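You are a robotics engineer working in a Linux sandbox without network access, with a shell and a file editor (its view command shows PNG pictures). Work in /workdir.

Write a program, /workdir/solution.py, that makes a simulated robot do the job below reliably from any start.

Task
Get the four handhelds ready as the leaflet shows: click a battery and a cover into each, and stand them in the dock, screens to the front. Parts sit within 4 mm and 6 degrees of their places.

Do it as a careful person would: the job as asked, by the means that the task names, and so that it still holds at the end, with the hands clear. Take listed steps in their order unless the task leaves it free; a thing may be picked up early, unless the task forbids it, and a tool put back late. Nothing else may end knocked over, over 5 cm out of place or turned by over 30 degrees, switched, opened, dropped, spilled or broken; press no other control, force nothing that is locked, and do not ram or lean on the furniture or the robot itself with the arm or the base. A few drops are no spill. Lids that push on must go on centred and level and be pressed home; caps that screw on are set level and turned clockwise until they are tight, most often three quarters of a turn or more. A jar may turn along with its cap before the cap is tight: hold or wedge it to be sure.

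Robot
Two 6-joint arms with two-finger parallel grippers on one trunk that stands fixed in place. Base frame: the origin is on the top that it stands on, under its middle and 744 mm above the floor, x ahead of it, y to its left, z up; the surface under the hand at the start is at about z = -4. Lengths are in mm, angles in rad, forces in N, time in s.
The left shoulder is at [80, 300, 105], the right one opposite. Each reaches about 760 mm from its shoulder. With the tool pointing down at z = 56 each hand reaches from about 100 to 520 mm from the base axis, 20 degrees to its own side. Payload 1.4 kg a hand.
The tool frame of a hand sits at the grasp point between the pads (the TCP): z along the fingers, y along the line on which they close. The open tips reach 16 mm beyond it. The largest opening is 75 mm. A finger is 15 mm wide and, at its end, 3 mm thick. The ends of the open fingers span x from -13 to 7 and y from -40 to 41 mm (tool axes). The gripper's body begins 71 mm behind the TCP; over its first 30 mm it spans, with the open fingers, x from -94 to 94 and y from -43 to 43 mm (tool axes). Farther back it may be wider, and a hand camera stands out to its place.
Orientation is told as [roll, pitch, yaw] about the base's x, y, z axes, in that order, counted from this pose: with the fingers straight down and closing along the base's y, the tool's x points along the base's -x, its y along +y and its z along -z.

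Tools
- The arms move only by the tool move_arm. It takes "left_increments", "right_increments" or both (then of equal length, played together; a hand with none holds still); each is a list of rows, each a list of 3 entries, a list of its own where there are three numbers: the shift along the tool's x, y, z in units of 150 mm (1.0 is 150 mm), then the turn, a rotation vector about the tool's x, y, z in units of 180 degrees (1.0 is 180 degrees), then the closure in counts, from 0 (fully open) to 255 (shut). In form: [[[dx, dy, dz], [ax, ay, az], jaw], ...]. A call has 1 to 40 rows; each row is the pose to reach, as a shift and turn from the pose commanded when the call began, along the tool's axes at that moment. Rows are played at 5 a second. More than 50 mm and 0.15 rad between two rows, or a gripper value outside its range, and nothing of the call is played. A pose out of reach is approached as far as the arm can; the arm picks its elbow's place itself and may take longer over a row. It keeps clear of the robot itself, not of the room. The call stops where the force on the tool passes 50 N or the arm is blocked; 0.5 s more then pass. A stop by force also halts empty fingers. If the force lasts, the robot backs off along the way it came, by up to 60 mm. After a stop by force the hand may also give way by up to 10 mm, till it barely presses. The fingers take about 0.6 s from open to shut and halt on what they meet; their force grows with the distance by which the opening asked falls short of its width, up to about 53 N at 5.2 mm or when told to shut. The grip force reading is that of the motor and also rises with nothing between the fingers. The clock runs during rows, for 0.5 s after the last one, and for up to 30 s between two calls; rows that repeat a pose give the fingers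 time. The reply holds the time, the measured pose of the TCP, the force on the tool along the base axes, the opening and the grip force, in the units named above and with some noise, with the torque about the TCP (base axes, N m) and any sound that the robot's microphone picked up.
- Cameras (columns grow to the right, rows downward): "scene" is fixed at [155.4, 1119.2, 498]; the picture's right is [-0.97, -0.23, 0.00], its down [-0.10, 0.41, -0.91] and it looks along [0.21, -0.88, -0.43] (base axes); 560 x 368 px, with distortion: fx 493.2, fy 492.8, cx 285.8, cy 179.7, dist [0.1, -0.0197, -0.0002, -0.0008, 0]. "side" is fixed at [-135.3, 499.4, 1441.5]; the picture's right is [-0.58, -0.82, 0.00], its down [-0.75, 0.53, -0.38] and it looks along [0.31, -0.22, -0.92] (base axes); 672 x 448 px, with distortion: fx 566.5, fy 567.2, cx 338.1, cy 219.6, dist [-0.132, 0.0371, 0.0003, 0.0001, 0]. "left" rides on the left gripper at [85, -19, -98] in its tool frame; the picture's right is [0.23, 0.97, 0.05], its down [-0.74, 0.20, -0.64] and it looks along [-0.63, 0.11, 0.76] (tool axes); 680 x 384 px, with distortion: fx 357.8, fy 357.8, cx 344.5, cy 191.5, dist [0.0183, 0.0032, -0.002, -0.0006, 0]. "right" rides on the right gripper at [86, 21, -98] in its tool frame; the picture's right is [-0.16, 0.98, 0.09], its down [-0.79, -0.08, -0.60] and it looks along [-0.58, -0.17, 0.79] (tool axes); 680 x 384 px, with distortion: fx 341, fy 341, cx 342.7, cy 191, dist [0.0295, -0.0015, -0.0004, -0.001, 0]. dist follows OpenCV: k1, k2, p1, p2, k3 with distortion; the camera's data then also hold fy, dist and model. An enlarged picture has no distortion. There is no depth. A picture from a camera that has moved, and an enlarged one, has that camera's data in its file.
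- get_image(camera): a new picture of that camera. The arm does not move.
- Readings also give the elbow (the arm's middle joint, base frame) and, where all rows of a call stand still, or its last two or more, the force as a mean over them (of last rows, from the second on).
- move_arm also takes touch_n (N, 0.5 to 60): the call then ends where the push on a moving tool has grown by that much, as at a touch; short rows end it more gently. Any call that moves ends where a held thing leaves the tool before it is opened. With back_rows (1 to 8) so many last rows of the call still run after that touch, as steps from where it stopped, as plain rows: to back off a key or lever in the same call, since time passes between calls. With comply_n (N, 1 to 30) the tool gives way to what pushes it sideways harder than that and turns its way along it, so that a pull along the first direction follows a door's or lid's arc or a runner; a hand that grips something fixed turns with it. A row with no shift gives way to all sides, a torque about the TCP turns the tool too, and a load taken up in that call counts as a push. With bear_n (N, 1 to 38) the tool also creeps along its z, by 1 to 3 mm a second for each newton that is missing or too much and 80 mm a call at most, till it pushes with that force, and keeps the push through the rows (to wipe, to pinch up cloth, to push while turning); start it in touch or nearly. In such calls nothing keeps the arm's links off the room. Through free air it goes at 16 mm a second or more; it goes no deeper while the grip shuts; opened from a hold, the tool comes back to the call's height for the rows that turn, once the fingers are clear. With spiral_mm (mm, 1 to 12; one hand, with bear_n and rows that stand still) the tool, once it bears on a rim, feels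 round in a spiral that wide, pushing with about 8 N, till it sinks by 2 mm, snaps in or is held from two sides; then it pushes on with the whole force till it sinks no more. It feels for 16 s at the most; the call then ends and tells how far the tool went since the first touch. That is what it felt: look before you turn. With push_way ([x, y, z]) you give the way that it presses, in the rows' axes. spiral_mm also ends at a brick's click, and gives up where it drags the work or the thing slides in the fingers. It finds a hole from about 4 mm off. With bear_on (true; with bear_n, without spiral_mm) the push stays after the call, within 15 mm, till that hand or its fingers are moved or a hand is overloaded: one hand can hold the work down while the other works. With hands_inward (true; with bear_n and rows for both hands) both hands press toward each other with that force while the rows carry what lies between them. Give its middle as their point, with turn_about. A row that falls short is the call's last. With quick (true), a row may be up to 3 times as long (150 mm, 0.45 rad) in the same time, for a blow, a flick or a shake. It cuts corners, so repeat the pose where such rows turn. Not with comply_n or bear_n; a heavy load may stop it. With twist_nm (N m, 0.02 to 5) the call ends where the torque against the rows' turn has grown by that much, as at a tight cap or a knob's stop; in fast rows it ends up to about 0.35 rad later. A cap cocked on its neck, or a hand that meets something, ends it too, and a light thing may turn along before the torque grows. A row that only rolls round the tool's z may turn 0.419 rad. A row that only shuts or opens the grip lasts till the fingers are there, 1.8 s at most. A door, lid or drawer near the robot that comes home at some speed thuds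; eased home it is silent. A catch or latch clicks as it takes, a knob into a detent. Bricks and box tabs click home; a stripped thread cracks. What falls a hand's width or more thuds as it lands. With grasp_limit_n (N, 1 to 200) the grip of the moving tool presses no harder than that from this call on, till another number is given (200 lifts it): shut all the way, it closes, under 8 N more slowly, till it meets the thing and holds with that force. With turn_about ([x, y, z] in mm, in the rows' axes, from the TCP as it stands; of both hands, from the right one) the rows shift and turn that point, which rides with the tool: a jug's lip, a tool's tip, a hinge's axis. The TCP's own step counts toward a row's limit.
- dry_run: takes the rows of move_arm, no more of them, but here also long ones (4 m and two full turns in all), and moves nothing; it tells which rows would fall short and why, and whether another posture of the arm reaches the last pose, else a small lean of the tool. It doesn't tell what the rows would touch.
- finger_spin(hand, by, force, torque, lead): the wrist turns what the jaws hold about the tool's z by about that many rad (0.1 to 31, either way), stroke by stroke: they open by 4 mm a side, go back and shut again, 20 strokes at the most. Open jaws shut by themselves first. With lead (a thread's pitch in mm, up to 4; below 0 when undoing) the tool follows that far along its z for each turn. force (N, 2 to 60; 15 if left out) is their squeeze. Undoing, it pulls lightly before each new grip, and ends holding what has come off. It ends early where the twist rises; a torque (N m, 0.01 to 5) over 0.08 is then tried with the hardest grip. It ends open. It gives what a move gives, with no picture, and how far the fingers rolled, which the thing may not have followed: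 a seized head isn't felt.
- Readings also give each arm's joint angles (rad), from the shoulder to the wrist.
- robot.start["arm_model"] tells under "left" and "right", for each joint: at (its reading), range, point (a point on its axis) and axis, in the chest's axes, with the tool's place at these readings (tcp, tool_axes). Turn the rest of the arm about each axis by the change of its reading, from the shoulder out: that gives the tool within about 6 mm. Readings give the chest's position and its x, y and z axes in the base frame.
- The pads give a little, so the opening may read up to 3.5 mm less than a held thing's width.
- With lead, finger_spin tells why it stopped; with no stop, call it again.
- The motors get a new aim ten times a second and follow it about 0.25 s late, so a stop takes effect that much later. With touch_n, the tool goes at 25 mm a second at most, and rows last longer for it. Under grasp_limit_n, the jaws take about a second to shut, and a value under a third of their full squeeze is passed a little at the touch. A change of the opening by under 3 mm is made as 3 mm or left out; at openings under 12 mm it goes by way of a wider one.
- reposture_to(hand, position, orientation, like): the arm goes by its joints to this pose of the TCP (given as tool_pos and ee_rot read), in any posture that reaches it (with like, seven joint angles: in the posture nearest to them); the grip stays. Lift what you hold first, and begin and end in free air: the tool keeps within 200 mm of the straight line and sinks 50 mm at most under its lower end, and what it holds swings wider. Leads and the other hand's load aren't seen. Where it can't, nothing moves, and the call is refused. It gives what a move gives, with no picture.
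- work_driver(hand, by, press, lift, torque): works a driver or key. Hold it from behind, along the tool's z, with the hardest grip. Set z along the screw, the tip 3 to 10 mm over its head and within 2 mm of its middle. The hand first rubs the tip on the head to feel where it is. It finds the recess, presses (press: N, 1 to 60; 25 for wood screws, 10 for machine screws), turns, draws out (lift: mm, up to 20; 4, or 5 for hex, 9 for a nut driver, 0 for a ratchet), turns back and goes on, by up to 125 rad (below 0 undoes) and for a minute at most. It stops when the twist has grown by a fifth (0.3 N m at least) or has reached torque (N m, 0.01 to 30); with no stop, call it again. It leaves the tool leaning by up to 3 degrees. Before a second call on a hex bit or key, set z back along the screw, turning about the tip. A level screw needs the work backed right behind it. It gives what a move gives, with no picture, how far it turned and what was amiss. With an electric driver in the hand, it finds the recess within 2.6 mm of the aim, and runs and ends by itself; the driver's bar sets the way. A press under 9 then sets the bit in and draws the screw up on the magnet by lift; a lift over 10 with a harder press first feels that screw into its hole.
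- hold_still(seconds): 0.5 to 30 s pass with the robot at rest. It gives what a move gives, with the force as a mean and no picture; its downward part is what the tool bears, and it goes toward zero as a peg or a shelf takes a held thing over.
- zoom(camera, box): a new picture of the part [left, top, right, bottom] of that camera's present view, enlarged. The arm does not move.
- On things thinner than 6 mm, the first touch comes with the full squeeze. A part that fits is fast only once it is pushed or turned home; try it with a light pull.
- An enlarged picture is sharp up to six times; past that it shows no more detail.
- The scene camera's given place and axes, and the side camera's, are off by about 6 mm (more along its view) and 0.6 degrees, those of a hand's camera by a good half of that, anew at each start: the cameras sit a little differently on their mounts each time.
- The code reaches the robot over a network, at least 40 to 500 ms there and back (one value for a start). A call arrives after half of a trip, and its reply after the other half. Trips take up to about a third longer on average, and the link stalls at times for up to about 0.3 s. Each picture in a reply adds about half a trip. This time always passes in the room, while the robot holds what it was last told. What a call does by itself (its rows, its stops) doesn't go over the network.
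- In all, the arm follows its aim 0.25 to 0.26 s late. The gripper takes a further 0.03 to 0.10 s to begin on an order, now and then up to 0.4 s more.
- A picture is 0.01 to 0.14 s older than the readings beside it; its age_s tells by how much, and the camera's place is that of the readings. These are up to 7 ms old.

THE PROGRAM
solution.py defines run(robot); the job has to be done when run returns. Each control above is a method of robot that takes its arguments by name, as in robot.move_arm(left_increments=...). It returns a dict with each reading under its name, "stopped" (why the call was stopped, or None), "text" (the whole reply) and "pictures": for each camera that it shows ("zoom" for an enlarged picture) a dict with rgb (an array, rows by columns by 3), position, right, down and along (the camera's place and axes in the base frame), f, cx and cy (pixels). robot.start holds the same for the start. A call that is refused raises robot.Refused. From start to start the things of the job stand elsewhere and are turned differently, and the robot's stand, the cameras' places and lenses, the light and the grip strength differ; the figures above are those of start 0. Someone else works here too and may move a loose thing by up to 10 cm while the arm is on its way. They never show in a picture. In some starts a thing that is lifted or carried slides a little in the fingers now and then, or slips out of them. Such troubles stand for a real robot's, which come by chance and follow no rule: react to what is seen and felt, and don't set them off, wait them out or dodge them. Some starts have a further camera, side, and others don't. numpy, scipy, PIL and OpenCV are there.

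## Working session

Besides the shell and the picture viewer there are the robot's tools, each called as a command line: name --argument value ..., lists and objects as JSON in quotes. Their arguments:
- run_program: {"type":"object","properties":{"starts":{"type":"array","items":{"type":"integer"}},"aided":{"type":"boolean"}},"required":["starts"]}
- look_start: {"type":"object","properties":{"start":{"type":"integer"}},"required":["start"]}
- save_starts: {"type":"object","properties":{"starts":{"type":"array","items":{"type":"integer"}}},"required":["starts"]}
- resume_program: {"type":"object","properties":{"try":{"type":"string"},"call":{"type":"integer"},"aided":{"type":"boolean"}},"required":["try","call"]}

Start 0 reads:
clock: 0.0
left_tool_pos: [398.5, 297.3, 132.7]
left_ee_rot: [-0.005, -0.003, 0.005]
left_force: [0.0, -0.4, 0.3]
left_wrist_torque: [-0.04, 0.03, 0.0]
left_opening: 75.0
left_gripper_force: 0.2
left_joint angles: [0.003, 0.435, 0.0, 1.265, 1.44, 1.566, 0.009]
left_elbow: [190.8, 299.1, 344.9]
right_tool_pos: [398.7, -297.3, 131.0]
right_ee_rot: [0.005, -0.003, -0.009]
right_force: [0.5, 0.8, -0.3]
right_wrist_torque: [0.01, 0.01, -0.01]
right_opening: 75.0
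right_gripper_force: 0.0
right_joint angles: [0.003, 0.435, 0.0, 1.271, 1.433, 1.566, 0.014]
right_elbow: [191.0, -299.0, 345.1]
chest position: [0.0, 0.0, 105.0]
chest axes: [[1.0, 0.0, 0.0], [0.0, 1.0, 0.0], [0.0, 0.0, 1.0]]
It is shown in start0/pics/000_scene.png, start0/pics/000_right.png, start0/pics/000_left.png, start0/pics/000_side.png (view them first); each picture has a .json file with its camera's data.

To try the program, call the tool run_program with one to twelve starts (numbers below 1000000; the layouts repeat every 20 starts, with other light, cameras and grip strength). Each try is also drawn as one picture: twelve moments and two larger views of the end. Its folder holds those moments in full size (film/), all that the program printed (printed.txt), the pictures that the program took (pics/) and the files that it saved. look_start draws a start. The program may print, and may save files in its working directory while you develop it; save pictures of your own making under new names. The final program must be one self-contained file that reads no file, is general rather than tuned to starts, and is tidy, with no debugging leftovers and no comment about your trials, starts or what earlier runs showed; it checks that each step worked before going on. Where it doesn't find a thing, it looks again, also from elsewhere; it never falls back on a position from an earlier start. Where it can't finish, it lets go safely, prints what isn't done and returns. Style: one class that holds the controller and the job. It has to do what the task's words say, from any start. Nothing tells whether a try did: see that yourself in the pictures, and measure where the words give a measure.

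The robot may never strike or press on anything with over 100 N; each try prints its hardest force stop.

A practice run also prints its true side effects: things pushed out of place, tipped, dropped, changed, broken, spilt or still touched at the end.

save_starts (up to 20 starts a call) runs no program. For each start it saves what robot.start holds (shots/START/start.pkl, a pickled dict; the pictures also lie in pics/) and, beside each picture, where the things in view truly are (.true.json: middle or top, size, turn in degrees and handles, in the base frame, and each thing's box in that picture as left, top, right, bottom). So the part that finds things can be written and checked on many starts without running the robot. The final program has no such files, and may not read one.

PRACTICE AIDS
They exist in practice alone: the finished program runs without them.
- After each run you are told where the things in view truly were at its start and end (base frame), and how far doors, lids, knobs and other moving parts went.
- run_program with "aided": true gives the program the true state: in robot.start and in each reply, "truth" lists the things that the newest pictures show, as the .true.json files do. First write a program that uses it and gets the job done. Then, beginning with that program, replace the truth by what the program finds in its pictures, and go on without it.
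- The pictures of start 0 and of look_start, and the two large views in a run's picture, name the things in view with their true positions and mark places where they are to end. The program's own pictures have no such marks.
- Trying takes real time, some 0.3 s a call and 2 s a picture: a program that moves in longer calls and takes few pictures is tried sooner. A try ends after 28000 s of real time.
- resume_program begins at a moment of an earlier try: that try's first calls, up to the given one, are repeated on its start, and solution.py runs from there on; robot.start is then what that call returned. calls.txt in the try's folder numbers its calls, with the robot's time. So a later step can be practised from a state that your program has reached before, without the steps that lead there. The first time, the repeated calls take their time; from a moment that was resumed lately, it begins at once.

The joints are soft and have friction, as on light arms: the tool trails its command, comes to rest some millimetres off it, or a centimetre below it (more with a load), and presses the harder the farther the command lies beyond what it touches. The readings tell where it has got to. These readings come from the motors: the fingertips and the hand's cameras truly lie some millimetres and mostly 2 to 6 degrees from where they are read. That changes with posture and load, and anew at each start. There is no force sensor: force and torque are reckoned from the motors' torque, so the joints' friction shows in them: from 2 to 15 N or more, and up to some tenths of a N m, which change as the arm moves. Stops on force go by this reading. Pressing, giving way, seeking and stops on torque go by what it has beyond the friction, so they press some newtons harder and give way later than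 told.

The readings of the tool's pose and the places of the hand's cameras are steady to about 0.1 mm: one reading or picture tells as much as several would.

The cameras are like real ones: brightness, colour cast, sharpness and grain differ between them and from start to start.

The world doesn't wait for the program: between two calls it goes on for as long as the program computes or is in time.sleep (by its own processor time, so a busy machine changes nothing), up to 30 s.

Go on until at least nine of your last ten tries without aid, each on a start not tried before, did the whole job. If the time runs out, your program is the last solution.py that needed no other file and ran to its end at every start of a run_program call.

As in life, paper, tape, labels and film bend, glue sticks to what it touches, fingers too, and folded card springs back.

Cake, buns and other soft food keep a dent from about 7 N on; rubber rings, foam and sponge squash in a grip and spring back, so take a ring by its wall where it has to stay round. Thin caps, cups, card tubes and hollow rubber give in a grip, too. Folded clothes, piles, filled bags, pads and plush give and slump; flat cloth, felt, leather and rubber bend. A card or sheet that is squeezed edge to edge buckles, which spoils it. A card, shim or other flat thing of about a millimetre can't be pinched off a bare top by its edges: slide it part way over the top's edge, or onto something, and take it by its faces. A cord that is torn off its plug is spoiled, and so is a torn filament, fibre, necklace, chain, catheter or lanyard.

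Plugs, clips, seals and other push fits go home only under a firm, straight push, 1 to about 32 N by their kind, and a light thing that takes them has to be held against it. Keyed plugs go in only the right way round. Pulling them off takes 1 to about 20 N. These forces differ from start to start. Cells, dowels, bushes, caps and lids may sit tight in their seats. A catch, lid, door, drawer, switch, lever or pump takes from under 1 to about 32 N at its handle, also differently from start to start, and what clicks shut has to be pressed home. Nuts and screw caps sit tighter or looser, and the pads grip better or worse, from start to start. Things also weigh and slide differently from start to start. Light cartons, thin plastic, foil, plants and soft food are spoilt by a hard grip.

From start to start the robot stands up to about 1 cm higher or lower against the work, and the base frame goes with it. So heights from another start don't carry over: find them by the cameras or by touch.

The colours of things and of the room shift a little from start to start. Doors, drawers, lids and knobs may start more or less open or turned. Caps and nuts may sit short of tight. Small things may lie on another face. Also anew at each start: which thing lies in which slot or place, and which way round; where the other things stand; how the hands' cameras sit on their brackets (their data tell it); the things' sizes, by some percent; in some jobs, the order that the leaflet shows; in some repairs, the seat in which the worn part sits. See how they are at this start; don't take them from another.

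```bash
cd /workdir; ls -laR . | head -50; cat start0/pics/*.json; nproc; free -g; python3 -c "import cv2, scipy, numpy; print(cv2.__version__, scipy.__version__, numpy.__version__)"
```

```text
.:
total 16
drwxr-xr-x  4 agent agent 4096 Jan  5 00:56 .
drwxr-xr-x 22 root  root  4096 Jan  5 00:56 ..
drwxr-xr-x  2 agent agent 4096 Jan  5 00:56 pics
drwxr-xr-x  3 agent agent 4096 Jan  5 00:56 start0

./pics:
total 8
drwxr-xr-x 2 agent agent 4096 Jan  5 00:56 .
drwxr-xr-x 4 agent agent 4096 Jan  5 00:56 ..

./start0:
total 12
drwxr-xr-x 3 agent agent 4096 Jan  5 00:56 .
drwxr-xr-x 4 agent agent 4096 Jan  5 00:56 ..
drwxr-xr-x 2 agent agent 4096 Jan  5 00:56 pics

./start0/pics:
total 1428
drwxr-xr-x 2 agent agent   4096 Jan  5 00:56 .
drwxr-xr-x 3 agent agent   4096 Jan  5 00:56 ..
-rw-r--r-- 1 agent agent    274 Jan  1  1970 000_left.json
-rw-r--r-- 1 agent agent 397861 Jan  1  1970 000_left.png
-rw-r--r-- 1 agent agent    277 Jan  1  1970 000_right.json
-rw-r--r-- 1 agent agent 259635 Jan  1  1970 000_right.png
-rw-r--r-- 1 agent agent    271 Jan  1  1970 000_scene.json
-rw-r--r-- 1 agent agent 292558 Jan  1  1970 000_scene.png
-rw-r--r-- 1 agent agent    275 Jan  1  1970 000_side.json
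-rw-r--r-- 1 agent agent 475618 Jan  1  1970 000_side.png
{"position": [313.0, 278.5, 229.7], "right": [-0.2331, 0.9709, -0.0553], "down": [0.7354, 0.2132, 0.6431], "along": [0.6362, 0.1092, -0.7637], "f": 357.8, "cx": 344.5, "cy": 191.5, "fy": 357.8, "dist": [0.0183, 0.0032, -0.002, -0.0006, 0], "model": "radial", "age_s": 0.087}{"position": [313.4, -277.8, 228.6], "right": [0.1718, 0.9814, -0.0861], "down": [0.7925, -0.0858, 0.6039], "along": [0.5852, -0.1719, -0.7924], "f": 341.0, "cx": 342.7, "cy": 191.0, "fy": 341.0, "dist": [0.0295, -0.0015, -0.0004, -0.001, 0], "model": "radial", "age_s": 0.104}{"position": [155.4, 1119.2, 498.0], "right": [-0.9723, -0.2339, 0.0], "down": [-0.0995, 0.4137, -0.905], "along": [0.2117, -0.8799, -0.4255], "f": 493.2, "cx": 285.8, "cy": 179.7, "fy": 492.8, "dist": [0.1, -0.0197, -0.0002, -0.0008, 0], "model": "radial", "age_s": 0.1}{"position": [-135.3, 499.4, 1441.5], "right": [-0.5771, -0.8166, 0.0], "down": [-0.7541, 0.5329, -0.3839], "along": [0.3135, -0.2216, -0.9234], "f": 566.5, "cx": 338.1, "cy": 219.6, "fy": 567.2, "dist": [-0.132, 0.0371, 0.0003, 0.0001, 0], "model": "radial", "age_s": 0.111}2
               total        used        free      shared  buff/cache   available
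Mem:               3           0           3           0           0           3
Swap:              0           0           0
4.12.0 1.16.1 2.3.5
```

View /workdir/start0/pics/000_scene.png

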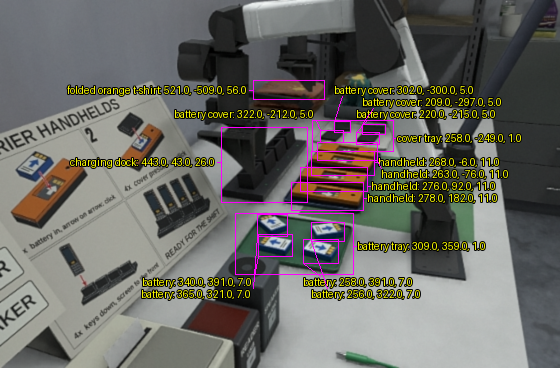

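View /workdir/start0/pics/000_side.png

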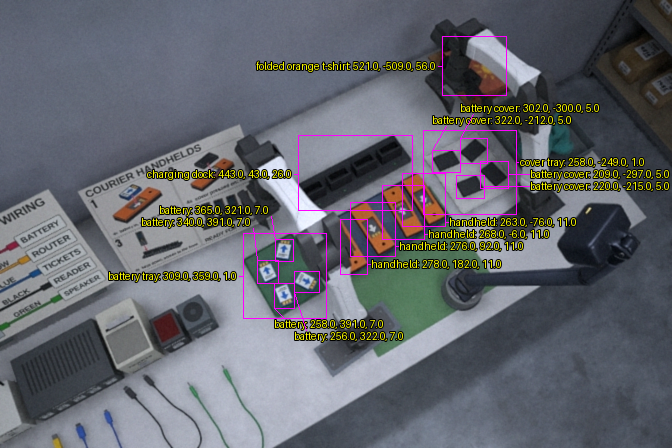

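View /workdir/start0/pics/000_left.png

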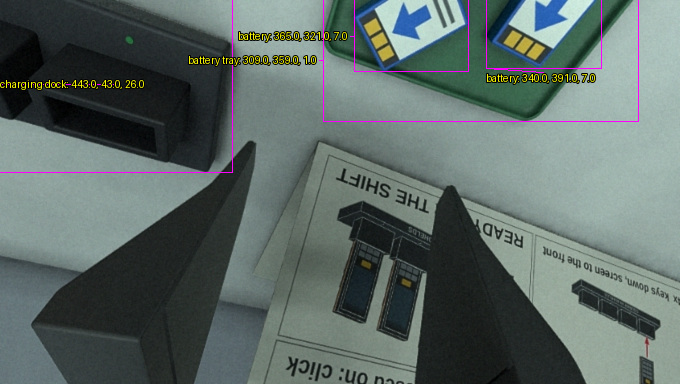

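View /workdir/start0/pics/000_right.png

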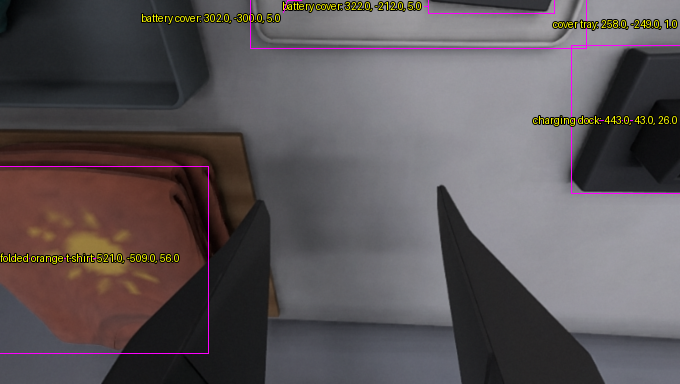

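save_starts --starts '[0,1,2,3,4,5,6,7,8,9,10,11,12,13,14,15,16,17,18,19]'

```text
shots/0: start.pkl, pics/000_scene.true.json, pics/000_right.true.json, pics/000_left.true.json, pics/000_side.true.json
shots/1: start.pkl, pics/000_scene.true.json, pics/000_right.true.json, pics/000_left.true.json, pics/000_side.true.json
shots/2: start.pkl, pics/000_scene.true.json, pics/000_right.true.json, pics/000_left.true.json, pics/000_side.true.json
shots/3: start.pkl, pics/000_scene.true.json, pics/000_right.true.json, pics/000_left.true.json, pics/000_side.true.json
shots/4: start.pkl, pics/000_scene.true.json, pics/000_right.true.json, pics/000_left.true.json, pics/000_side.true.json
shots/5: start.pkl, pics/000_scene.true.json, pics/000_right.true.json, pics/000_left.true.json, pics/000_side.true.json
shots/6: start.pkl, pics/000_scene.true.json, pics/000_right.true.json, pics/000_left.true.json, pics/000_side.true.json
shots/7: start.pkl, pics/000_scene.true.json, pics/000_right.true.json, pics/000_left.true.json, pics/000_side.true.json
shots/8: start.pkl, pics/000_scene.true.json, pics/000_right.true.json, pics/000_left.true.json, pics/000_side.true.json
shots/9: start.pkl, pics/000_scene.true.json, pics/000_right.true.json, pics/000_left.true.json, pics/000_side.true.json
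shots/10: start.pkl, pics/000_scene.true.json, pics/000_right.true.json, pics/000_left.true.json, pics/000_side.true.json
shots/11: start.pkl, pics/000_scene.true.json, pics/000_right.true.json, pics/000_left.true.json, pics/000_side.true.json
shots/12: start.pkl, pics/000_scene.true.json, pics/000_right.true.json, pics/000_left.true.json, pics/000_side.true.json
shots/13: start.pkl, pics/000_scene.true.json, pics/000_right.true.json, pics/000_left.true.json, pics/000_side.true.json
shots/14: start.pkl, pics/000_scene.true.json, pics/000_right.true.json, pics/000_left.true.json, pics/000_side.true.json
shots/15: start.pkl, pics/000_scene.true.json, pics/000_right.true.json, pics/000_left.true.json, pics/000_side.true.json
shots/16: start.pkl, pics/000_scene.true.json, pics/000_right.true.json, pics/000_left.true.json, pics/000_side.true.json
shots/17: start.pkl, pics/000_scene.true.json, pics/000_right.true.json, pics/000_left.true.json, pics/000_side.true.json
shots/18: start.pkl, pics/000_scene.true.json, pics/000_right.true.json, pics/000_left.true.json, pics/000_side.true.json
shots/19: start.pkl, pics/000_scene.true.json, pics/000_right.true.json, pics/000_left.true.json, pics/000_side.true.json
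```

```bash
cd /workdir; ls shots/0/pics shots/1/pics; cat shots/0/pics/000_side.true.json; echo; python3 -c "
import pickle
s=pickle.load(open('shots/0/start.pkl','rb'))
for k,v in s.items():
    if k=='pictures':
        for c,p in v.items():
            print(c,{a:(b if a!='rgb' else b.shape) for a,b in p.items()})
    else: print(k,v)
"
```

```text
shots/0/pics:
000_left.json
000_left.png
000_left.true.json
000_right.json
000_right.png
000_right.true.json
000_scene.json
000_scene.png
000_scene.true.json
000_side.json
000_side.png
000_side.true.json

shots/1/pics:
000_left.json
000_left.png
000_left.true.json
000_right.json
000_right.png
000_right.true.json
000_scene.json
000_scene.png
000_scene.true.json
000_side.json
000_side.png
000_side.true.json
{"time_s": 0.0, "things": [{"name": "charging dock", "centre": [443.0, 43.0, 26.0], "size": [352.0, 98.0, 60.0], "yaw": -95.0, "tilt": 0, "foot_top_z": [-4.0, 56.0], "box": [298, 135, 412, 210]}, {"name": "handheld", "centre": [278.0, 182.0, 11.0], "size": [53.0, 146.0, 21.0], "yaw": 84.0, "tilt": 0, "foot_top_z": [0.0, 22.0], "box": [340, 219, 367, 274]}, {"name": "handheld", "centre": [276.0, 92.0, 11.0], "size": [53.0, 146.0, 21.0], "yaw": 85.0, "tilt": 0, "foot_top_z": [0.0, 22.0], "box": [350, 202, 395, 256]}, {"name": "handheld", "centre": [268.0, -6.0, 11.0], "size": [53.0, 146.0, 21.0], "yaw": -100.0, "tilt": 0, "foot_top_z": [0.0, 22.0], "box": [382, 185, 424, 239]}, {"name": "handheld", "centre": [263.0, -76.0, 11.0], "size": [53.0, 146.0, 21.0], "yaw": 82.0, "tilt": 0, "foot_top_z": [0.0, 22.0], "box": [402, 173, 445, 226]}, {"name": "battery", "centre": [258.0, 391.0, 7.0], "size": [36.0, 54.0, 14.0], "yaw": 77.0, "tilt": 0, "foot_top_z": [0.0, 14.0], "box": [274, 283, 294, 308]}, {"name": "battery cover", "centre":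 [220.0, -215.0, 5.0], "size": [47.0, 66.0, 11.0], "yaw": -12.0, "tilt": 0, "foot_top_z": [0.0, 10.0], "box": [456, 175, 484, 198]}, {"name": "battery", "centre": [256.0, 322.0, 7.0], "size": [36.0, 54.0, 14.0], "yaw": 117.0, "tilt": 0, "foot_top_z": [0.0, 14.0], "box": [294, 271, 319, 292]}, {"name": "battery cover", "centre": [209.0, -297.0, 5.0], "size": [47.0, 66.0, 11.0], "yaw": 93.0, "tilt": 0, "foot_top_z": [0.0, 10.0], "box": [480, 161, 508, 188]}, {"name": "battery", "centre": [340.0, 391.0, 7.0], "size": [36.0, 54.0, 14.0], "yaw": -99.0, "tilt": 0, "foot_top_z": [0.0, 14.0], "box": [257, 260, 278, 283]}, {"name": "battery cover", "centre": [322.0, -212.0, 5.0], "size": [47.0, 66.0, 11.0], "yaw": 169.0, "tilt": 0, "foot_top_z": [0.0, 10.0], "box": [432, 150, 460, 172]}, {"name": "battery", "centre": [365.0, 321.0, 7.0], "size": [36.0, 54.0, 14.0], "yaw": -134.0, "tilt": 0, "foot_top_z": [0.0, 14.0], "box": [275, 239, 293, 261]}, {"name": "battery cover", "centre": [302.0, -300.0, 5.0], "size": [47.0, 66.0, 11.0], "yaw": 8.0, "tilt": 0, "foot_top_z": [0.0, 10.0], "box": [460, 138, 487, 163]}, {"name": "battery tray", "centre": [309.0, 359.0, 1.0], "size": [155.0, 188.0, 10.0], "yaw": -94.0, "tilt": 0, "foot_top_z": [-4.0, 6.0], "box": [243, 233, 326, 318]}, {"name": "cover tray", "centre": [258.0, -249.0, 1.0], "size": [191.0, 210.0, 9.0], "yaw": -97.0, "tilt": 0, "foot_top_z": [-4.0, 5.0], "box": [423, 130, 516, 214]}, {"name": "folded orange t-shirt", "centre": [521.0, -509.0, 56.0], "size": [189.0, 229.0, 21.0], "yaw": -95.0, "tilt": 0, "foot_top_z": [43.0, 68.0], "box": [442, 36, 506, 95]}]}
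stopped None
text clock: 0.0
left_tool_pos: [398.5, 297.3, 132.7]
left_ee_rot: [-0.005, -0.003, 0.005]
left_force: [0.0, -0.4, 0.3]
left_wrist_torque: [-0.04, 0.03, 0.0]
left_opening: 75.0
left_gripper_force: 0.2
left_joint angles: [0.003, 0.435, 0.0, 1.265, 1.44, 1.566, 0.009]
left_elbow: [190.8, 299.1, 344.9]
right_tool_pos: [398.7, -297.3, 131.0]
right_ee_rot: [0.005, -0.003, -0.009]
right_force: [0.5, 0.8, -0.3]
right_wrist_torque: [0.01, 0.01, -0.01]
right_opening: 75.0
right_gripper_force: 0.0
right_joint angles: [0.003, 0.435, 0.0, 1.271, 1.433, 1.566, 0.014]
right_elbow: [191.0, -299.0, 345.1]
chest position: [0.0, 0.0, 105.0]
chest axes: [[1.0, 0.0, 0.0], [0.0, 1.0, 0.0], [0.0, 0.0, 1.0]]
clock 0.0
left_tool_pos [398.5, 297.3, 132.7]
left_ee_rot [-0.005, -0.003, 0.005]
left_force [0.0, -0.4, 0.3]
left_wrist_torque [-0.04, 0.03, 0.0]
left_opening 75.0
left_gripper_force 0.2
left_joint angles [0.003, 0.435, 0.0, 1.265, 1.44, 1.566, 0.009]
left_elbow [190.8, 299.1, 344.9]
right_tool_pos [398.7, -297.3, 131.0]
right_ee_rot [0.005, -0.003, -0.009]
right_force [0.5, 0.8, -0.3]
right_wrist_torque [0.01, 0.01, -0.01]
right_opening 75.0
right_gripper_force 0.0
right_joint angles [0.003, 0.435, 0.0, 1.271, 1.433, 1.566, 0.014]
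right_elbow [191.0, -299.0, 345.1]
chest position [0.0, 0.0, 105.0]
chest axes [[1.0, 0.0, 0.0], [0.0, 1.0, 0.0], [0.0, 0.0, 1.0]]
scene {'position': array([ 155.4, 1119.2,  498. ]), 'right': array([-0.9723, -0.2339,  0.    ]), 'down': array([-0.0995,  0.4137, -0.905 ]), 'along': array([ 0.2117, -0.8799, -0.4255]), 'f': 493.2, 'cx': 285.8, 'cy': 179.7, 'fy': 492.8, 'dist': array([ 0.1   , -0.0197, -0.0002, -0.0008,  0.    ]), 'model': 'radial', 'age_s': 0.1, 'rgb': (368, 560, 3)}
right {'position': array([ 313.4, -277.8,  228.6]), 'right': array([ 0.1718,  0.9814, -0.0861]), 'down': array([ 0.7925, -0.0858,  0.6039]), 'along': array([ 0.5852, -0.1719, -0.7924]), 'f': 341.0, 'cx': 342.7, 'cy': 191.0, 'fy': 341.0, 'dist': array([ 0.0295, -0.0015, -0.0004, -0.001 ,  0.    ]), 'model': 'radial', 'age_s': 0.104, 'rgb': (384, 680, 3)}
left {'position': array([313. , 278.5, 229.7]), 'right': array([-0.2331,  0.9709, -0.0553]), 'down': array([0.7354, 0.2132, 0.6431]), 'along': array([ 0.6362,  0.1092, -0.7637]), 'f': 357.8, 'cx': 344.5, 'cy': 191.5, 'fy': 357.8, 'dist': array([ 0.0183,  0.0032, -0.002 , -0.0006,  0.    ]), 'model': 'radial', 'age_s': 0.087, 'rgb': (384, 680, 3)}
side {'position': array([-135.3,  499.4, 1441.5]), 'right': array([-0.5771, -0.8166,  0.    ]), 'down': array([-0.7541,  0.5329, -0.3839]), 'along': array([ 0.3135, -0.2216, -0.9234]), 'f': 566.5, 'cx': 338.1, 'cy': 219.6, 'fy': 567.2, 'dist': array([-1.32e-01,  3.71e-02,  3.00e-04,  1.00e-04,  0.00e+00]), 'model': 'radial', 'age_s': 0.111, 'rgb': (448, 672, 3)}
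arm_model {'left': {'at': [0.00401, 0.43389, 0.00017, 1.26449, 1.44007, 1.56591, 0.00908], 'range': [[-2.58309, 3.01942], [-1.53589, 2.05949], [0.0, 0.0], [0.03491, 3.05433], [-1.53589, 1.53589], [0.03491, 3.10669], [-2.05949, 2.05949]], 'point': [[60.0, 300.0, -40.9], [80.0, 299.9, 0.0], [80.0, 299.9, 0.0], [191.0, 299.4, 239.6], [441.6, 298.4, 267.9], [481.3, 298.3, 194.0], [442.0, 298.3, 158.6]], 'axis': [[0.0, 0.0, -1.0], [0.004, 1.0, 0.0], [0.0, 0.0, 0.0], [0.004, 1.0, 0.0], [0.004, 1.0, 0.0], [1.0, -0.004, 0.0031], [-0.0031, 0.005, 1.0]], 'slides': [False, False, False, False, False, False, False], 'tcp': [398.4, 297.4, 27.5], 'tool_axes': [[-1.0, -0.005, -0.0031], [-0.005, 1.0, -0.005], [0.0031, -0.005, -1.0]]}, 'right': {'at': [0.00419, 0.43389, 0.0, 1.27025, 1.43361, 1.56591, 0.01309], 'range': [[-2.58309, 3.01942], [-1.53589, 2.05949], [0.0, 0.0], [0.03491, 3.05433], [-1.53589, 1.53589], [0.03491, 3.10669], [-2.05949, 2.05949]], 'point': [[60.0, -300.0, -40.9], [80.0, -299.9, 0.0], [80.0, -299.9, 0.0], [191.0, -299.4, 239.6], [441.8, -298.3, 266.5], [481.6, -298.2, 192.6], [442.2, -298.2, 157.2]], 'axis': [[0.0, 0.0, 1.0], [-0.0043, 1.0, 0.0], [0.0, 0.0, 0.0], [-0.0043, 1.0, 0.0], [-0.0043, 1.0, 0.0], [-1.0, -0.0043, -0.0039], [0.0038, 0.005, -1.0]], 'slides': [False, False, False, False, False, False, False], 'tcp': [398.7, -297.2, 26.0], 'tool_axes': [[-1.0, 0.0088, -0.0038], [0.0088, 0.9999, 0.005], [0.0038, 0.005, -1.0]]}}
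```

```bash
cd /workdir; mkdir -p dev; cat > dev/mont.py <<'E'
import cv2, numpy as np, sys
def mont(files, out, cols=3, scale=1.0, labels=True):
    ims=[cv2.imread(f) if isinstance(f,str) else f for f in files]
    h=max(i.shape[0] for i in ims); w=max(i.shape[1] for i in ims)
    rows=(len(ims)+cols-1)//cols
    M=np.zeros((rows*h,cols*w,3),np.uint8)
    for k,i in enumerate(ims):
        r,c=divmod(k,cols); M[r*h:r*h+i.shape[0],c*w:c*w+i.shape[1]]=i
        if labels and isinstance(files[k],str): cv2.putText(M,'/'.join(files[k].split('/')[-3:]),(c*w+3,r*h+14),0,0.5,(0,255,255),1)
    if scale!=1: M=cv2.resize(M,None,fx=scale,fy=scale,interpolation=cv2.INTER_AREA if scale<1 else cv2.INTER_CUBIC)
    cv2.imwrite(out,M)
if __name__=='__main__':
    mont(sys.argv[4:],sys.argv[1],int(sys.argv[2]),float(sys.argv[3]))
E
python3 dev/mont.py dev/m1.png 3 1 shots/{0,1,2,3,4,5,6,7,8}/pics/000_side.png
python3 dev/mont.py dev/m2.png 3 1 shots/{0,1,2,3,4,5,6,7,8}/pics/000_scene.png
python3 - <<'E'
import json,glob
for s in range(20):
    T={}
    for f in glob.glob(f'shots/{s}/pics/*.true.json'):
        for t in json.load(open(f))['things']:
            T[(t['name'],tuple(t['centre']))]=t
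    print('---',s)
    for n in ['charging dock','battery tray','cover tray']:
        for k,t in T.items():
            if k[0]==n: print(n,t['centre'],t['size'],t['yaw'],t['foot_top_z'],end=' | ')
    print()
    for n in ['handheld','battery','battery cover']:
        L=[t for k,t in T.items() if k[0]==n]
        print(n[-5:],L[0]['size'],L[0]['foot_top_z'],[(int(t['centre'][0]),int(t['centre'][1]),int(t['yaw']))+((t['tilt'],) if t['tilt'] else ()) for t in L])
    print([(k[0],k[1]) for k in T if k[0] not in ['charging dock','battery tray','cover tray','handheld','battery','battery cover']])
E
```

```text
--- 0
charging dock [443.0, 43.0, 26.0] [352.0, 98.0, 60.0] -95.0 [-4.0, 56.0] | battery tray [309.0, 359.0, 1.0] [155.0, 188.0, 10.0] -94.0 [-4.0, 6.0] | cover tray [258.0, -249.0, 1.0] [191.0, 210.0, 9.0] -97.0 [-4.0, 5.0] | 
dheld [53.0, 146.0, 21.0] [0.0, 22.0] [(278, 182, 84), (276, 92, 85), (268, -6, -100), (263, -76, 82)]
ttery [36.0, 54.0, 14.0] [0.0, 14.0] [(258, 391, 77), (256, 322, 117), (340, 391, -99), (365, 321, -134)]
cover [47.0, 66.0, 11.0] [0.0, 10.0] [(220, -215, -12), (209, -297, 93), (322, -212, 169), (302, -300, 8)]
[('folded orange t-shirt', (521.0, -509.0, 56.0))]
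--- 1
charging dock [481.0, 155.0, 23.0] [332.0, 92.0, 57.0] -96.0 [-6.0, 51.0] | cover tray [292.0, -168.0, -1.0] [176.0, 194.0, 10.0] -90.0 [-6.0, 4.0] | 
dheld [50.0, 138.0, 20.0] [-1.0, 19.0] [(284, 241, 92), (278, 175, 93), (281, 94, 93), (285, 12, -73)]
ttery [34.0, 51.0, 13.0] [-1.0, 11.0] [(222, 457, 24), (254, 386, 70), (306, 473, -79), (322, 416, 115)]
cover [44.0, 63.0, 10.0] [-2.0, 8.0] [(254, -124, 72), (266, -205, -179), (347, -134, 0), (347, -207, 91)]
[('teal t-shirt', (305.0, -428.0, 34.0)), ('returns basket', (299.0, -423.0, 18.0))]
--- 2
charging dock [500.0, 92.0, 24.0] [343.0, 95.0, 59.0] -71.0 [-6.0, 53.0] | battery tray [267.0, 374.0, -1.0] [162.0, 179.0, 10.0] -73.0 [-6.0, 4.0] | cover tray [354.0, -234.0, -1.0] [172.0, 187.0, 9.0] -88.0 [-6.0, 4.0] | 
dheld [51.0, 143.0, 21.0] [-2.0, 19.0] [(280, 185, -90), (285, 86, 98), (296, 0, 104), (302, -76, -77)]
ttery [35.0, 52.0, 13.0] [-2.0, 12.0] [(234, 383, 10), (238, 320, 93), (307, 418, -22), (332, 355, 110)]
cover [46.0, 65.0, 10.0] [-2.0, 8.0] [(321, -192, -175), (309, -273, -97), (405, -191, -66), (407, -281, 98)]
[('teal t-shirt', (376.0, -490.0, 34.0))]
--- 3
charging dock [457.0, 53.0, 22.0] [352.0, 98.0, 60.0] -89.0 [-9.0, 52.0] | battery tray [282.0, 353.0, -4.0] [148.0, 180.0, 10.0] -95.0 [-9.0, 1.0] | cover tray [299.0, -254.0, -4.0] [188.0, 212.0, 10.0] -85.0 [-9.0, 1.0] | 
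dheld [53.0, 147.0, 22.0] [-5.0, 17.0] [(273, 197, -99), (271, 121, 80), (273, 28, 85), (266, -49, 91)]
ttery [36.0, 54.0, 14.0] [-5.0, 9.0] [(233, 393, 104), (234, 321, 96), (339, 380, 61), (321, 310, 96)]
cover [47.0, 66.0, 11.0] [-5.0, 6.0] [(251, -210, 74), (257, -299, 53), (340, -215, 90), (365, -294, -150)]
[('leaflet', (529.0, 472.0, 127.0))]
--- 4
charging dock [470.0, -53.0, 23.0] [352.0, 98.0, 60.0] -98.0 [-7.0, 53.0] | battery tray [312.0, 287.0, -2.0] [169.0, 180.0, 10.0] -106.0 [-7.0, 3.0] | cover tray [277.0, -308.0, -2.0] [173.0, 193.0, 11.0] -101.0 [-7.0, 4.0] | 
dheld [53.0, 147.0, 22.0] [-3.0, 19.0] [(291, 94, 89), (282, 25, 85), (274, -53, 84), (265, -130, 84)]
ttery [36.0, 54.0, 14.0] [-3.0, 11.0] [(284, 330, 82), (252, 266, -38), (365, 310, 36), (336, 241, -46)]
cover [47.0, 67.0, 11.0] [-3.0, 8.0] [(241, -269, 91), (218, -338, 68), (326, -284, 106), (313, -359, -83)]
[('leaflet', (626.0, 421.0, 125.0))]
--- 5
charging dock [493.0, 42.0, 23.0] [338.0, 94.0, 58.0] -88.0 [-6.0, 52.0] | battery tray [302.0, 375.0, -1.0] [171.0, 195.0, 9.0] -83.0 [-6.0, 4.0] | cover tray [334.0, -232.0, -1.0] [188.0, 193.0, 10.0] -86.0 [-6.0, 4.0] | 
dheld [51.0, 141.0, 21.0] [-2.0, 19.0] [(290, 193, 93), (300, 115, 89), (299, 28, 93), (308, -51, 82)]
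ttery [35.0, 52.0, 13.0] [-2.0, 11.0] [(256, 411, 135), (266, 334, 96), (351, 418, -145), (342, 345, 116)]
cover [45.0, 64.0, 10.0] [-2.0, 9.0] [(288, -198, 86), (299, -285, 14), (371, -175, -2), (366, -266, 109)]
[('teal t-shirt', (343.0, -513.0, 35.0))]
--- 6
charging dock [410.0, 54.0, 29.0] [358.0, 99.0, 61.0] -77.0 [-2.0, 59.0] | cover tray [267.0, -219.0, 3.0] [167.0, 195.0, 11.0] -87.0 [-2.0, 9.0] | 
dheld [54.0, 149.0, 22.0] [2.0, 24.0] [(213, 201, 90), (213, 116, 90), (213, 31, 90), (213, -54, -87)]
ttery [37.0, 55.0, 14.0] [2.0, 16.0] [(199, 418, 98), (193, 351, -169), (285, 417, 3), (288, 336, 107)]
cover [48.0, 68.0, 11.0] [2.0, 13.0] [(214, -184, -75), (218, -258, 101), (315, -175, 91), (322, -248, -93)]
[('folded orange t-shirt', (544.0, -464.0, 58.0)), ('folded orange t-shirt', (545.0, -469.0, 37.0))]
--- 7
charging dock [453.0, -46.0, 19.0] [333.0, 93.0, 57.0] -93.0 [-9.0, 48.0] | battery tray [272.0, 266.0, -4.0] [158.0, 181.0, 10.0] -91.0 [-9.0, 1.0] | cover tray [278.0, -352.0, -4.0] [188.0, 203.0, 9.0] -90.0 [-9.0, 0.0] | 
dheld [50.0, 139.0, 20.0] [-5.0, 16.0] [(259, 91, 84), (249, 4, 85), (237, -70, 78), (236, -154, 90)]
ttery [34.0, 51.0, 13.0] [-5.0, 8.0] [(241, 314, 90), (225, 228, 88), (327, 303, 31), (304, 222, -1)]
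cover [44.0, 63.0, 10.0] [-5.0, 5.0] [(236, -320, 94), (234, -396, 35), (323, -314, 86), (320, -404, -97)]
[('leaflet', (578.0, 381.0, 127.0))]
--- 8
charging dock [469.0, 51.0, 22.0] [336.0, 93.0, 58.0] -104.0 [-7.0, 51.0] | battery tray [364.0, 375.0, -2.0] [154.0, 188.0, 11.0] -110.0 [-7.0, 4.0] | cover tray [308.0, -216.0, -1.0] [185.0, 200.0, 11.0] -103.0 [-7.0, 4.0] | 
dheld [50.0, 140.0, 21.0] [-3.0, 17.0] [(341, 238, 73), (323, 145, 77), (294, 70, -92), (275, -6, -90)]
ttery [35.0, 51.0, 13.0] [-3.0, 11.0] [(335, 413, 49), (310, 349, 7), (406, 398, -172), (384, 325, -83)]
cover [45.0, 64.0, 10.0] [-2.0, 8.0] [(274, -161, -138), (254, -259, -80), (350, -179, -23), (349, -277, 79)]
[('handheld tray', (304.0, 109.0, -2.0))]
--- 9
charging dock [466.0, 44.0, 28.0] [358.0, 99.0, 61.0] -88.0 [-3.0, 58.0] | battery tray [268.0, 372.0, 2.0] [157.0, 173.0, 10.0] -86.0 [-3.0, 7.0] | cover tray [324.0, -258.0, 2.0] [187.0, 202.0, 10.0] -89.0 [-3.0, 7.0] | 
dheld [54.0, 149.0, 22.0] [1.0, 23.0] [(273, 206, 88), (291, 89, -80), (297, 11, 91), (304, -78, 97)]
ttery [37.0, 55.0, 14.0] [1.0, 15.0] [(230, 412, 59), (223, 341, 91), (314, 410, -169), (307, 343, 88)]
cover [48.0, 68.0, 11.0] [1.0, 12.0] [(277, -225, 80), (269, -311, 102), (374, -203, 108), (365, -302, 89)]
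[('teal t-shirt', (361.0, -518.0, 37.0))]
--- 10
charging dock [471.0, 98.0, 27.0] [334.0, 93.0, 57.0] -85.0 [-2.0, 55.0] | battery tray [306.0, 426.0, 3.0] [166.0, 183.0, 10.0] -93.0 [-2.0, 8.0] | cover tray [300.0, -206.0, 3.0] [187.0, 197.0, 9.0] -86.0 [-2.0, 7.0] | 
dheld [50.0, 139.0, 20.0] [2.0, 22.0] [(280, 226, 95), (270, 152, 94), (286, 66, -93), (269, -37, 90)]
ttery [34.0, 51.0, 13.0] [2.0, 15.0] [(273, 466, 130), (253, 385, 12), (356, 460, -134), (351, 379, -47)]
cover [45.0, 63.0, 10.0] [2.0, 12.0] [(243, -168, -72), (258, -239, -165), (334, -169, 126), (352, -250, -116)]
[('teal t-shirt', (285.0, -453.0, 38.0))]
--- 11
charging dock [489.0, 5.0, 27.0] [354.0, 98.0, 61.0] -90.0 [-3.0, 57.0] | battery tray [342.0, 307.0, 2.0] [151.0, 190.0, 11.0] -85.0 [-3.0, 7.0] | cover tray [308.0, -285.0, 2.0] [194.0, 216.0, 10.0] -97.0 [-3.0, 7.0] | 
dheld [53.0, 147.0, 22.0] [1.0, 22.0] [(318, 126, -99), (327, 35, 91), (324, -33, 92), (324, -102, 95)]
ttery [36.0, 54.0, 14.0] [1.0, 15.0] [(296, 342, 119), (311, 269, -169), (379, 351, -118), (376, 281, 72)]
cover [47.0, 67.0, 11.0] [1.0, 12.0] [(270, -239, -25), (253, -331, 99), (374, -243, 177), (347, -338, -138)]
[('leaflet', (603.0, 434.0, 127.0))]
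--- 12
charging dock [459.0, 13.0, 26.0] [339.0, 94.0, 58.0] -105.0 [-3.0, 55.0] | battery tray [298.0, 336.0, 2.0] [163.0, 170.0, 9.0] -97.0 [-3.0, 7.0] | cover tray [270.0, -277.0, 3.0] [177.0, 195.0, 11.0] -96.0 [-3.0, 8.0] | 
dheld [51.0, 141.0, 21.0] [1.0, 22.0] [(242, 168, 78), (242, 72, 70), (242, -22, -87), (241, -117, 96)]
ttery [35.0, 52.0, 13.0] [1.0, 20.0] [(249, 391, -124, 6), (264, 298, -86), (345, 375, -96), (324, 305, 6)]
cover [45.0, 64.0, 10.0] [1.0, 12.0] [(223, -241, -176), (230, -315, 83), (325, -235, 149), (313, -325, 72)]
[('leaflet', (555.0, 458.0, 131.0))]
--- 13
charging dock [424.0, 186.0, 26.0] [354.0, 98.0, 61.0] -82.0 [-5.0, 56.0] | 
dheld [53.0, 147.0, 22.0] [-1.0, 21.0] [(240, 294, 98), (252, 213, 96), (269, 133, -82), (274, 53, 108)]
ttery [36.0, 54.0, 14.0] [-1.0, 13.0] [(188, 480, -90), (210, 406, -118), (256, 521, 166), (283, 454, -33)]
cover [47.0, 67.0, 11.0] [-1.0, 10.0] [(260, -95, 1), (276, -177, 107), (351, -90, -73), (354, -175, 180)]
[('teal t-shirt', (335.0, -401.0, 35.0)), ('returns basket', (329.0, -396.0, 17.0)), ('folded orange t-shirt', (612.0, -348.0, 55.0))]
--- 14
charging dock [451.0, 0.0, 30.0] [356.0, 99.0, 61.0] -94.0 [-1.0, 60.0] | battery tray [292.0, 321.0, 4.0] [164.0, 181.0, 10.0] -72.0 [-1.0, 9.0] | cover tray [299.0, -290.0, 5.0] [166.0, 205.0, 11.0] -100.0 [-1.0, 10.0] | 
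dheld [53.0, 149.0, 22.0] [4.0, 25.0] [(278, 131, -103), (276, 47, 89), (270, -28, 92), (273, -122, 89)]
ttery [37.0, 54.0, 14.0] [3.0, 17.0] [(234, 352, 102), (271, 268, 99), (324, 360, 96), (338, 294, 103)]
cover [48.0, 67.0, 11.0] [4.0, 15.0] [(261, -242, 92), (249, -322, -82), (361, -257, -115), (339, -334, 155)]
[('leaflet', (590.0, 426.0, 136.0))]
--- 15
charging dock [452.0, 75.0, 28.0] [340.0, 95.0, 58.0] -72.0 [-1.0, 57.0] | battery tray [246.0, 379.0, 4.0] [162.0, 192.0, 9.0] -93.0 [-1.0, 8.0] | cover tray [298.0, -260.0, 4.0] [176.0, 196.0, 10.0] -90.0 [-1.0, 9.0] | 
dheld [51.0, 142.0, 21.0] [3.0, 24.0] [(231, 179, 99), (233, 106, 90), (242, -3, 99), (244, -82, 93)]
ttery [35.0, 52.0, 13.0] [3.0, 16.0] [(213, 417, 2), (188, 344, 78), (285, 410, -110), (276, 350, -94)]
cover [45.0, 64.0, 10.0] [3.0, 13.0] [(264, -225, 83), (249, -313, 75), (346, -215, -37), (355, -295, -78)]
[('leaflet', (459.0, 498.0, 126.0))]
--- 16
charging dock [481.0, 128.0, 23.0] [342.0, 95.0, 58.0] -87.0 [-6.0, 52.0] | cover tray [328.0, -173.0, -1.0] [180.0, 209.0, 11.0] -81.0 [-6.0, 4.0] | 
dheld [51.0, 142.0, 21.0] [-3.0, 18.0] [(277, 258, -95), (274, 181, 88), (271, 103, 88), (275, 12, 90)]
ttery [35.0, 52.0, 13.0] [-3.0, 11.0] [(232, 464, -14), (255, 386, 49), (317, 467, 101), (328, 395, 114)]
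cover [46.0, 65.0, 10.0] [-2.0, 8.0] [(275, -152, 16), (295, -223, 111), (380, -118, -102), (396, -203, 42)]
[('teal t-shirt', (334.0, -450.0, 34.0)), ('returns basket', (329.0, -445.0, 16.0))]
--- 17
charging dock [455.0, 42.0, 20.0] [339.0, 94.0, 58.0] -100.0 [-9.0, 49.0] | battery tray [248.0, 319.0, -5.0] [172.0, 187.0, 10.0] -86.0 [-9.0, 0.0] | cover tray [310.0, -286.0, -4.0] [186.0, 213.0, 10.0] -85.0 [-9.0, 1.0] | 
dheld [51.0, 141.0, 21.0] [-6.0, 15.0] [(224, 172, 95), (246, 92, -88), (256, 7, -106), (271, -95, 94)]
ttery [35.0, 52.0, 13.0] [-6.0, 8.0] [(180, 358, 5), (209, 290, -109), (280, 350, -101), (286, 287, 102)]
cover [45.0, 64.0, 10.0] [-5.0, 5.0] [(266, -246, 122), (255, -341, 90), (356, -241, -78), (363, -323, 48)]
[('leaflet', (511.0, 481.0, 131.0))]
--- 18
charging dock [443.0, 184.0, 20.0] [346.0, 96.0, 59.0] -76.0 [-9.0, 50.0] | cover tray [317.0, -161.0, -4.0] [188.0, 214.0, 11.0] -84.0 [-9.0, 1.0] | 
dheld [52.0, 144.0, 21.0] [-5.0, 16.0] [(230, 272, 87), (246, 183, 90), (263, 86, 112), (282, 4, 100)]
ttery [36.0, 53.0, 13.0] [-5.0, 8.0] [(164, 465, -58), (179, 390, 83), (246, 467, 89), (267, 411, 82)]
cover [46.0, 65.0, 11.0] [-5.0, 6.0] [(270, -125, 176), (273, -214, -162), (365, -116, 62), (376, -191, -78)]
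[('teal t-shirt', (344.0, -421.0, 31.0)), ('returns basket', (338.0, -416.0, 13.0))]
--- 19
charging dock [465.0, 7.0, 24.0] [338.0, 94.0, 58.0] -91.0 [-5.0, 53.0] | battery tray [297.0, 341.0, -1.0] [166.0, 167.0, 9.0] -78.0 [-5.0, 4.0] | cover tray [283.0, -287.0, 0.0] [184.0, 199.0, 10.0] -97.0 [-5.0, 5.0] | 
dheld [51.0, 141.0, 21.0] [-1.0, 20.0] [(300, 152, 81), (272, 77, 72), (265, 0, 84), (240, -74, 74)]
ttery [35.0, 52.0, 13.0] [-2.0, 12.0] [(263, 380, 32), (276, 293, 22), (330, 396, -99), (343, 322, -120)]
cover [45.0, 64.0, 10.0] [-1.0, 9.0] [(238, -226, 83), (227, -315, 167), (339, -263, 98), (336, -335, -6)]
[('leaflet', (568.0, 430.0, 125.0))]
```

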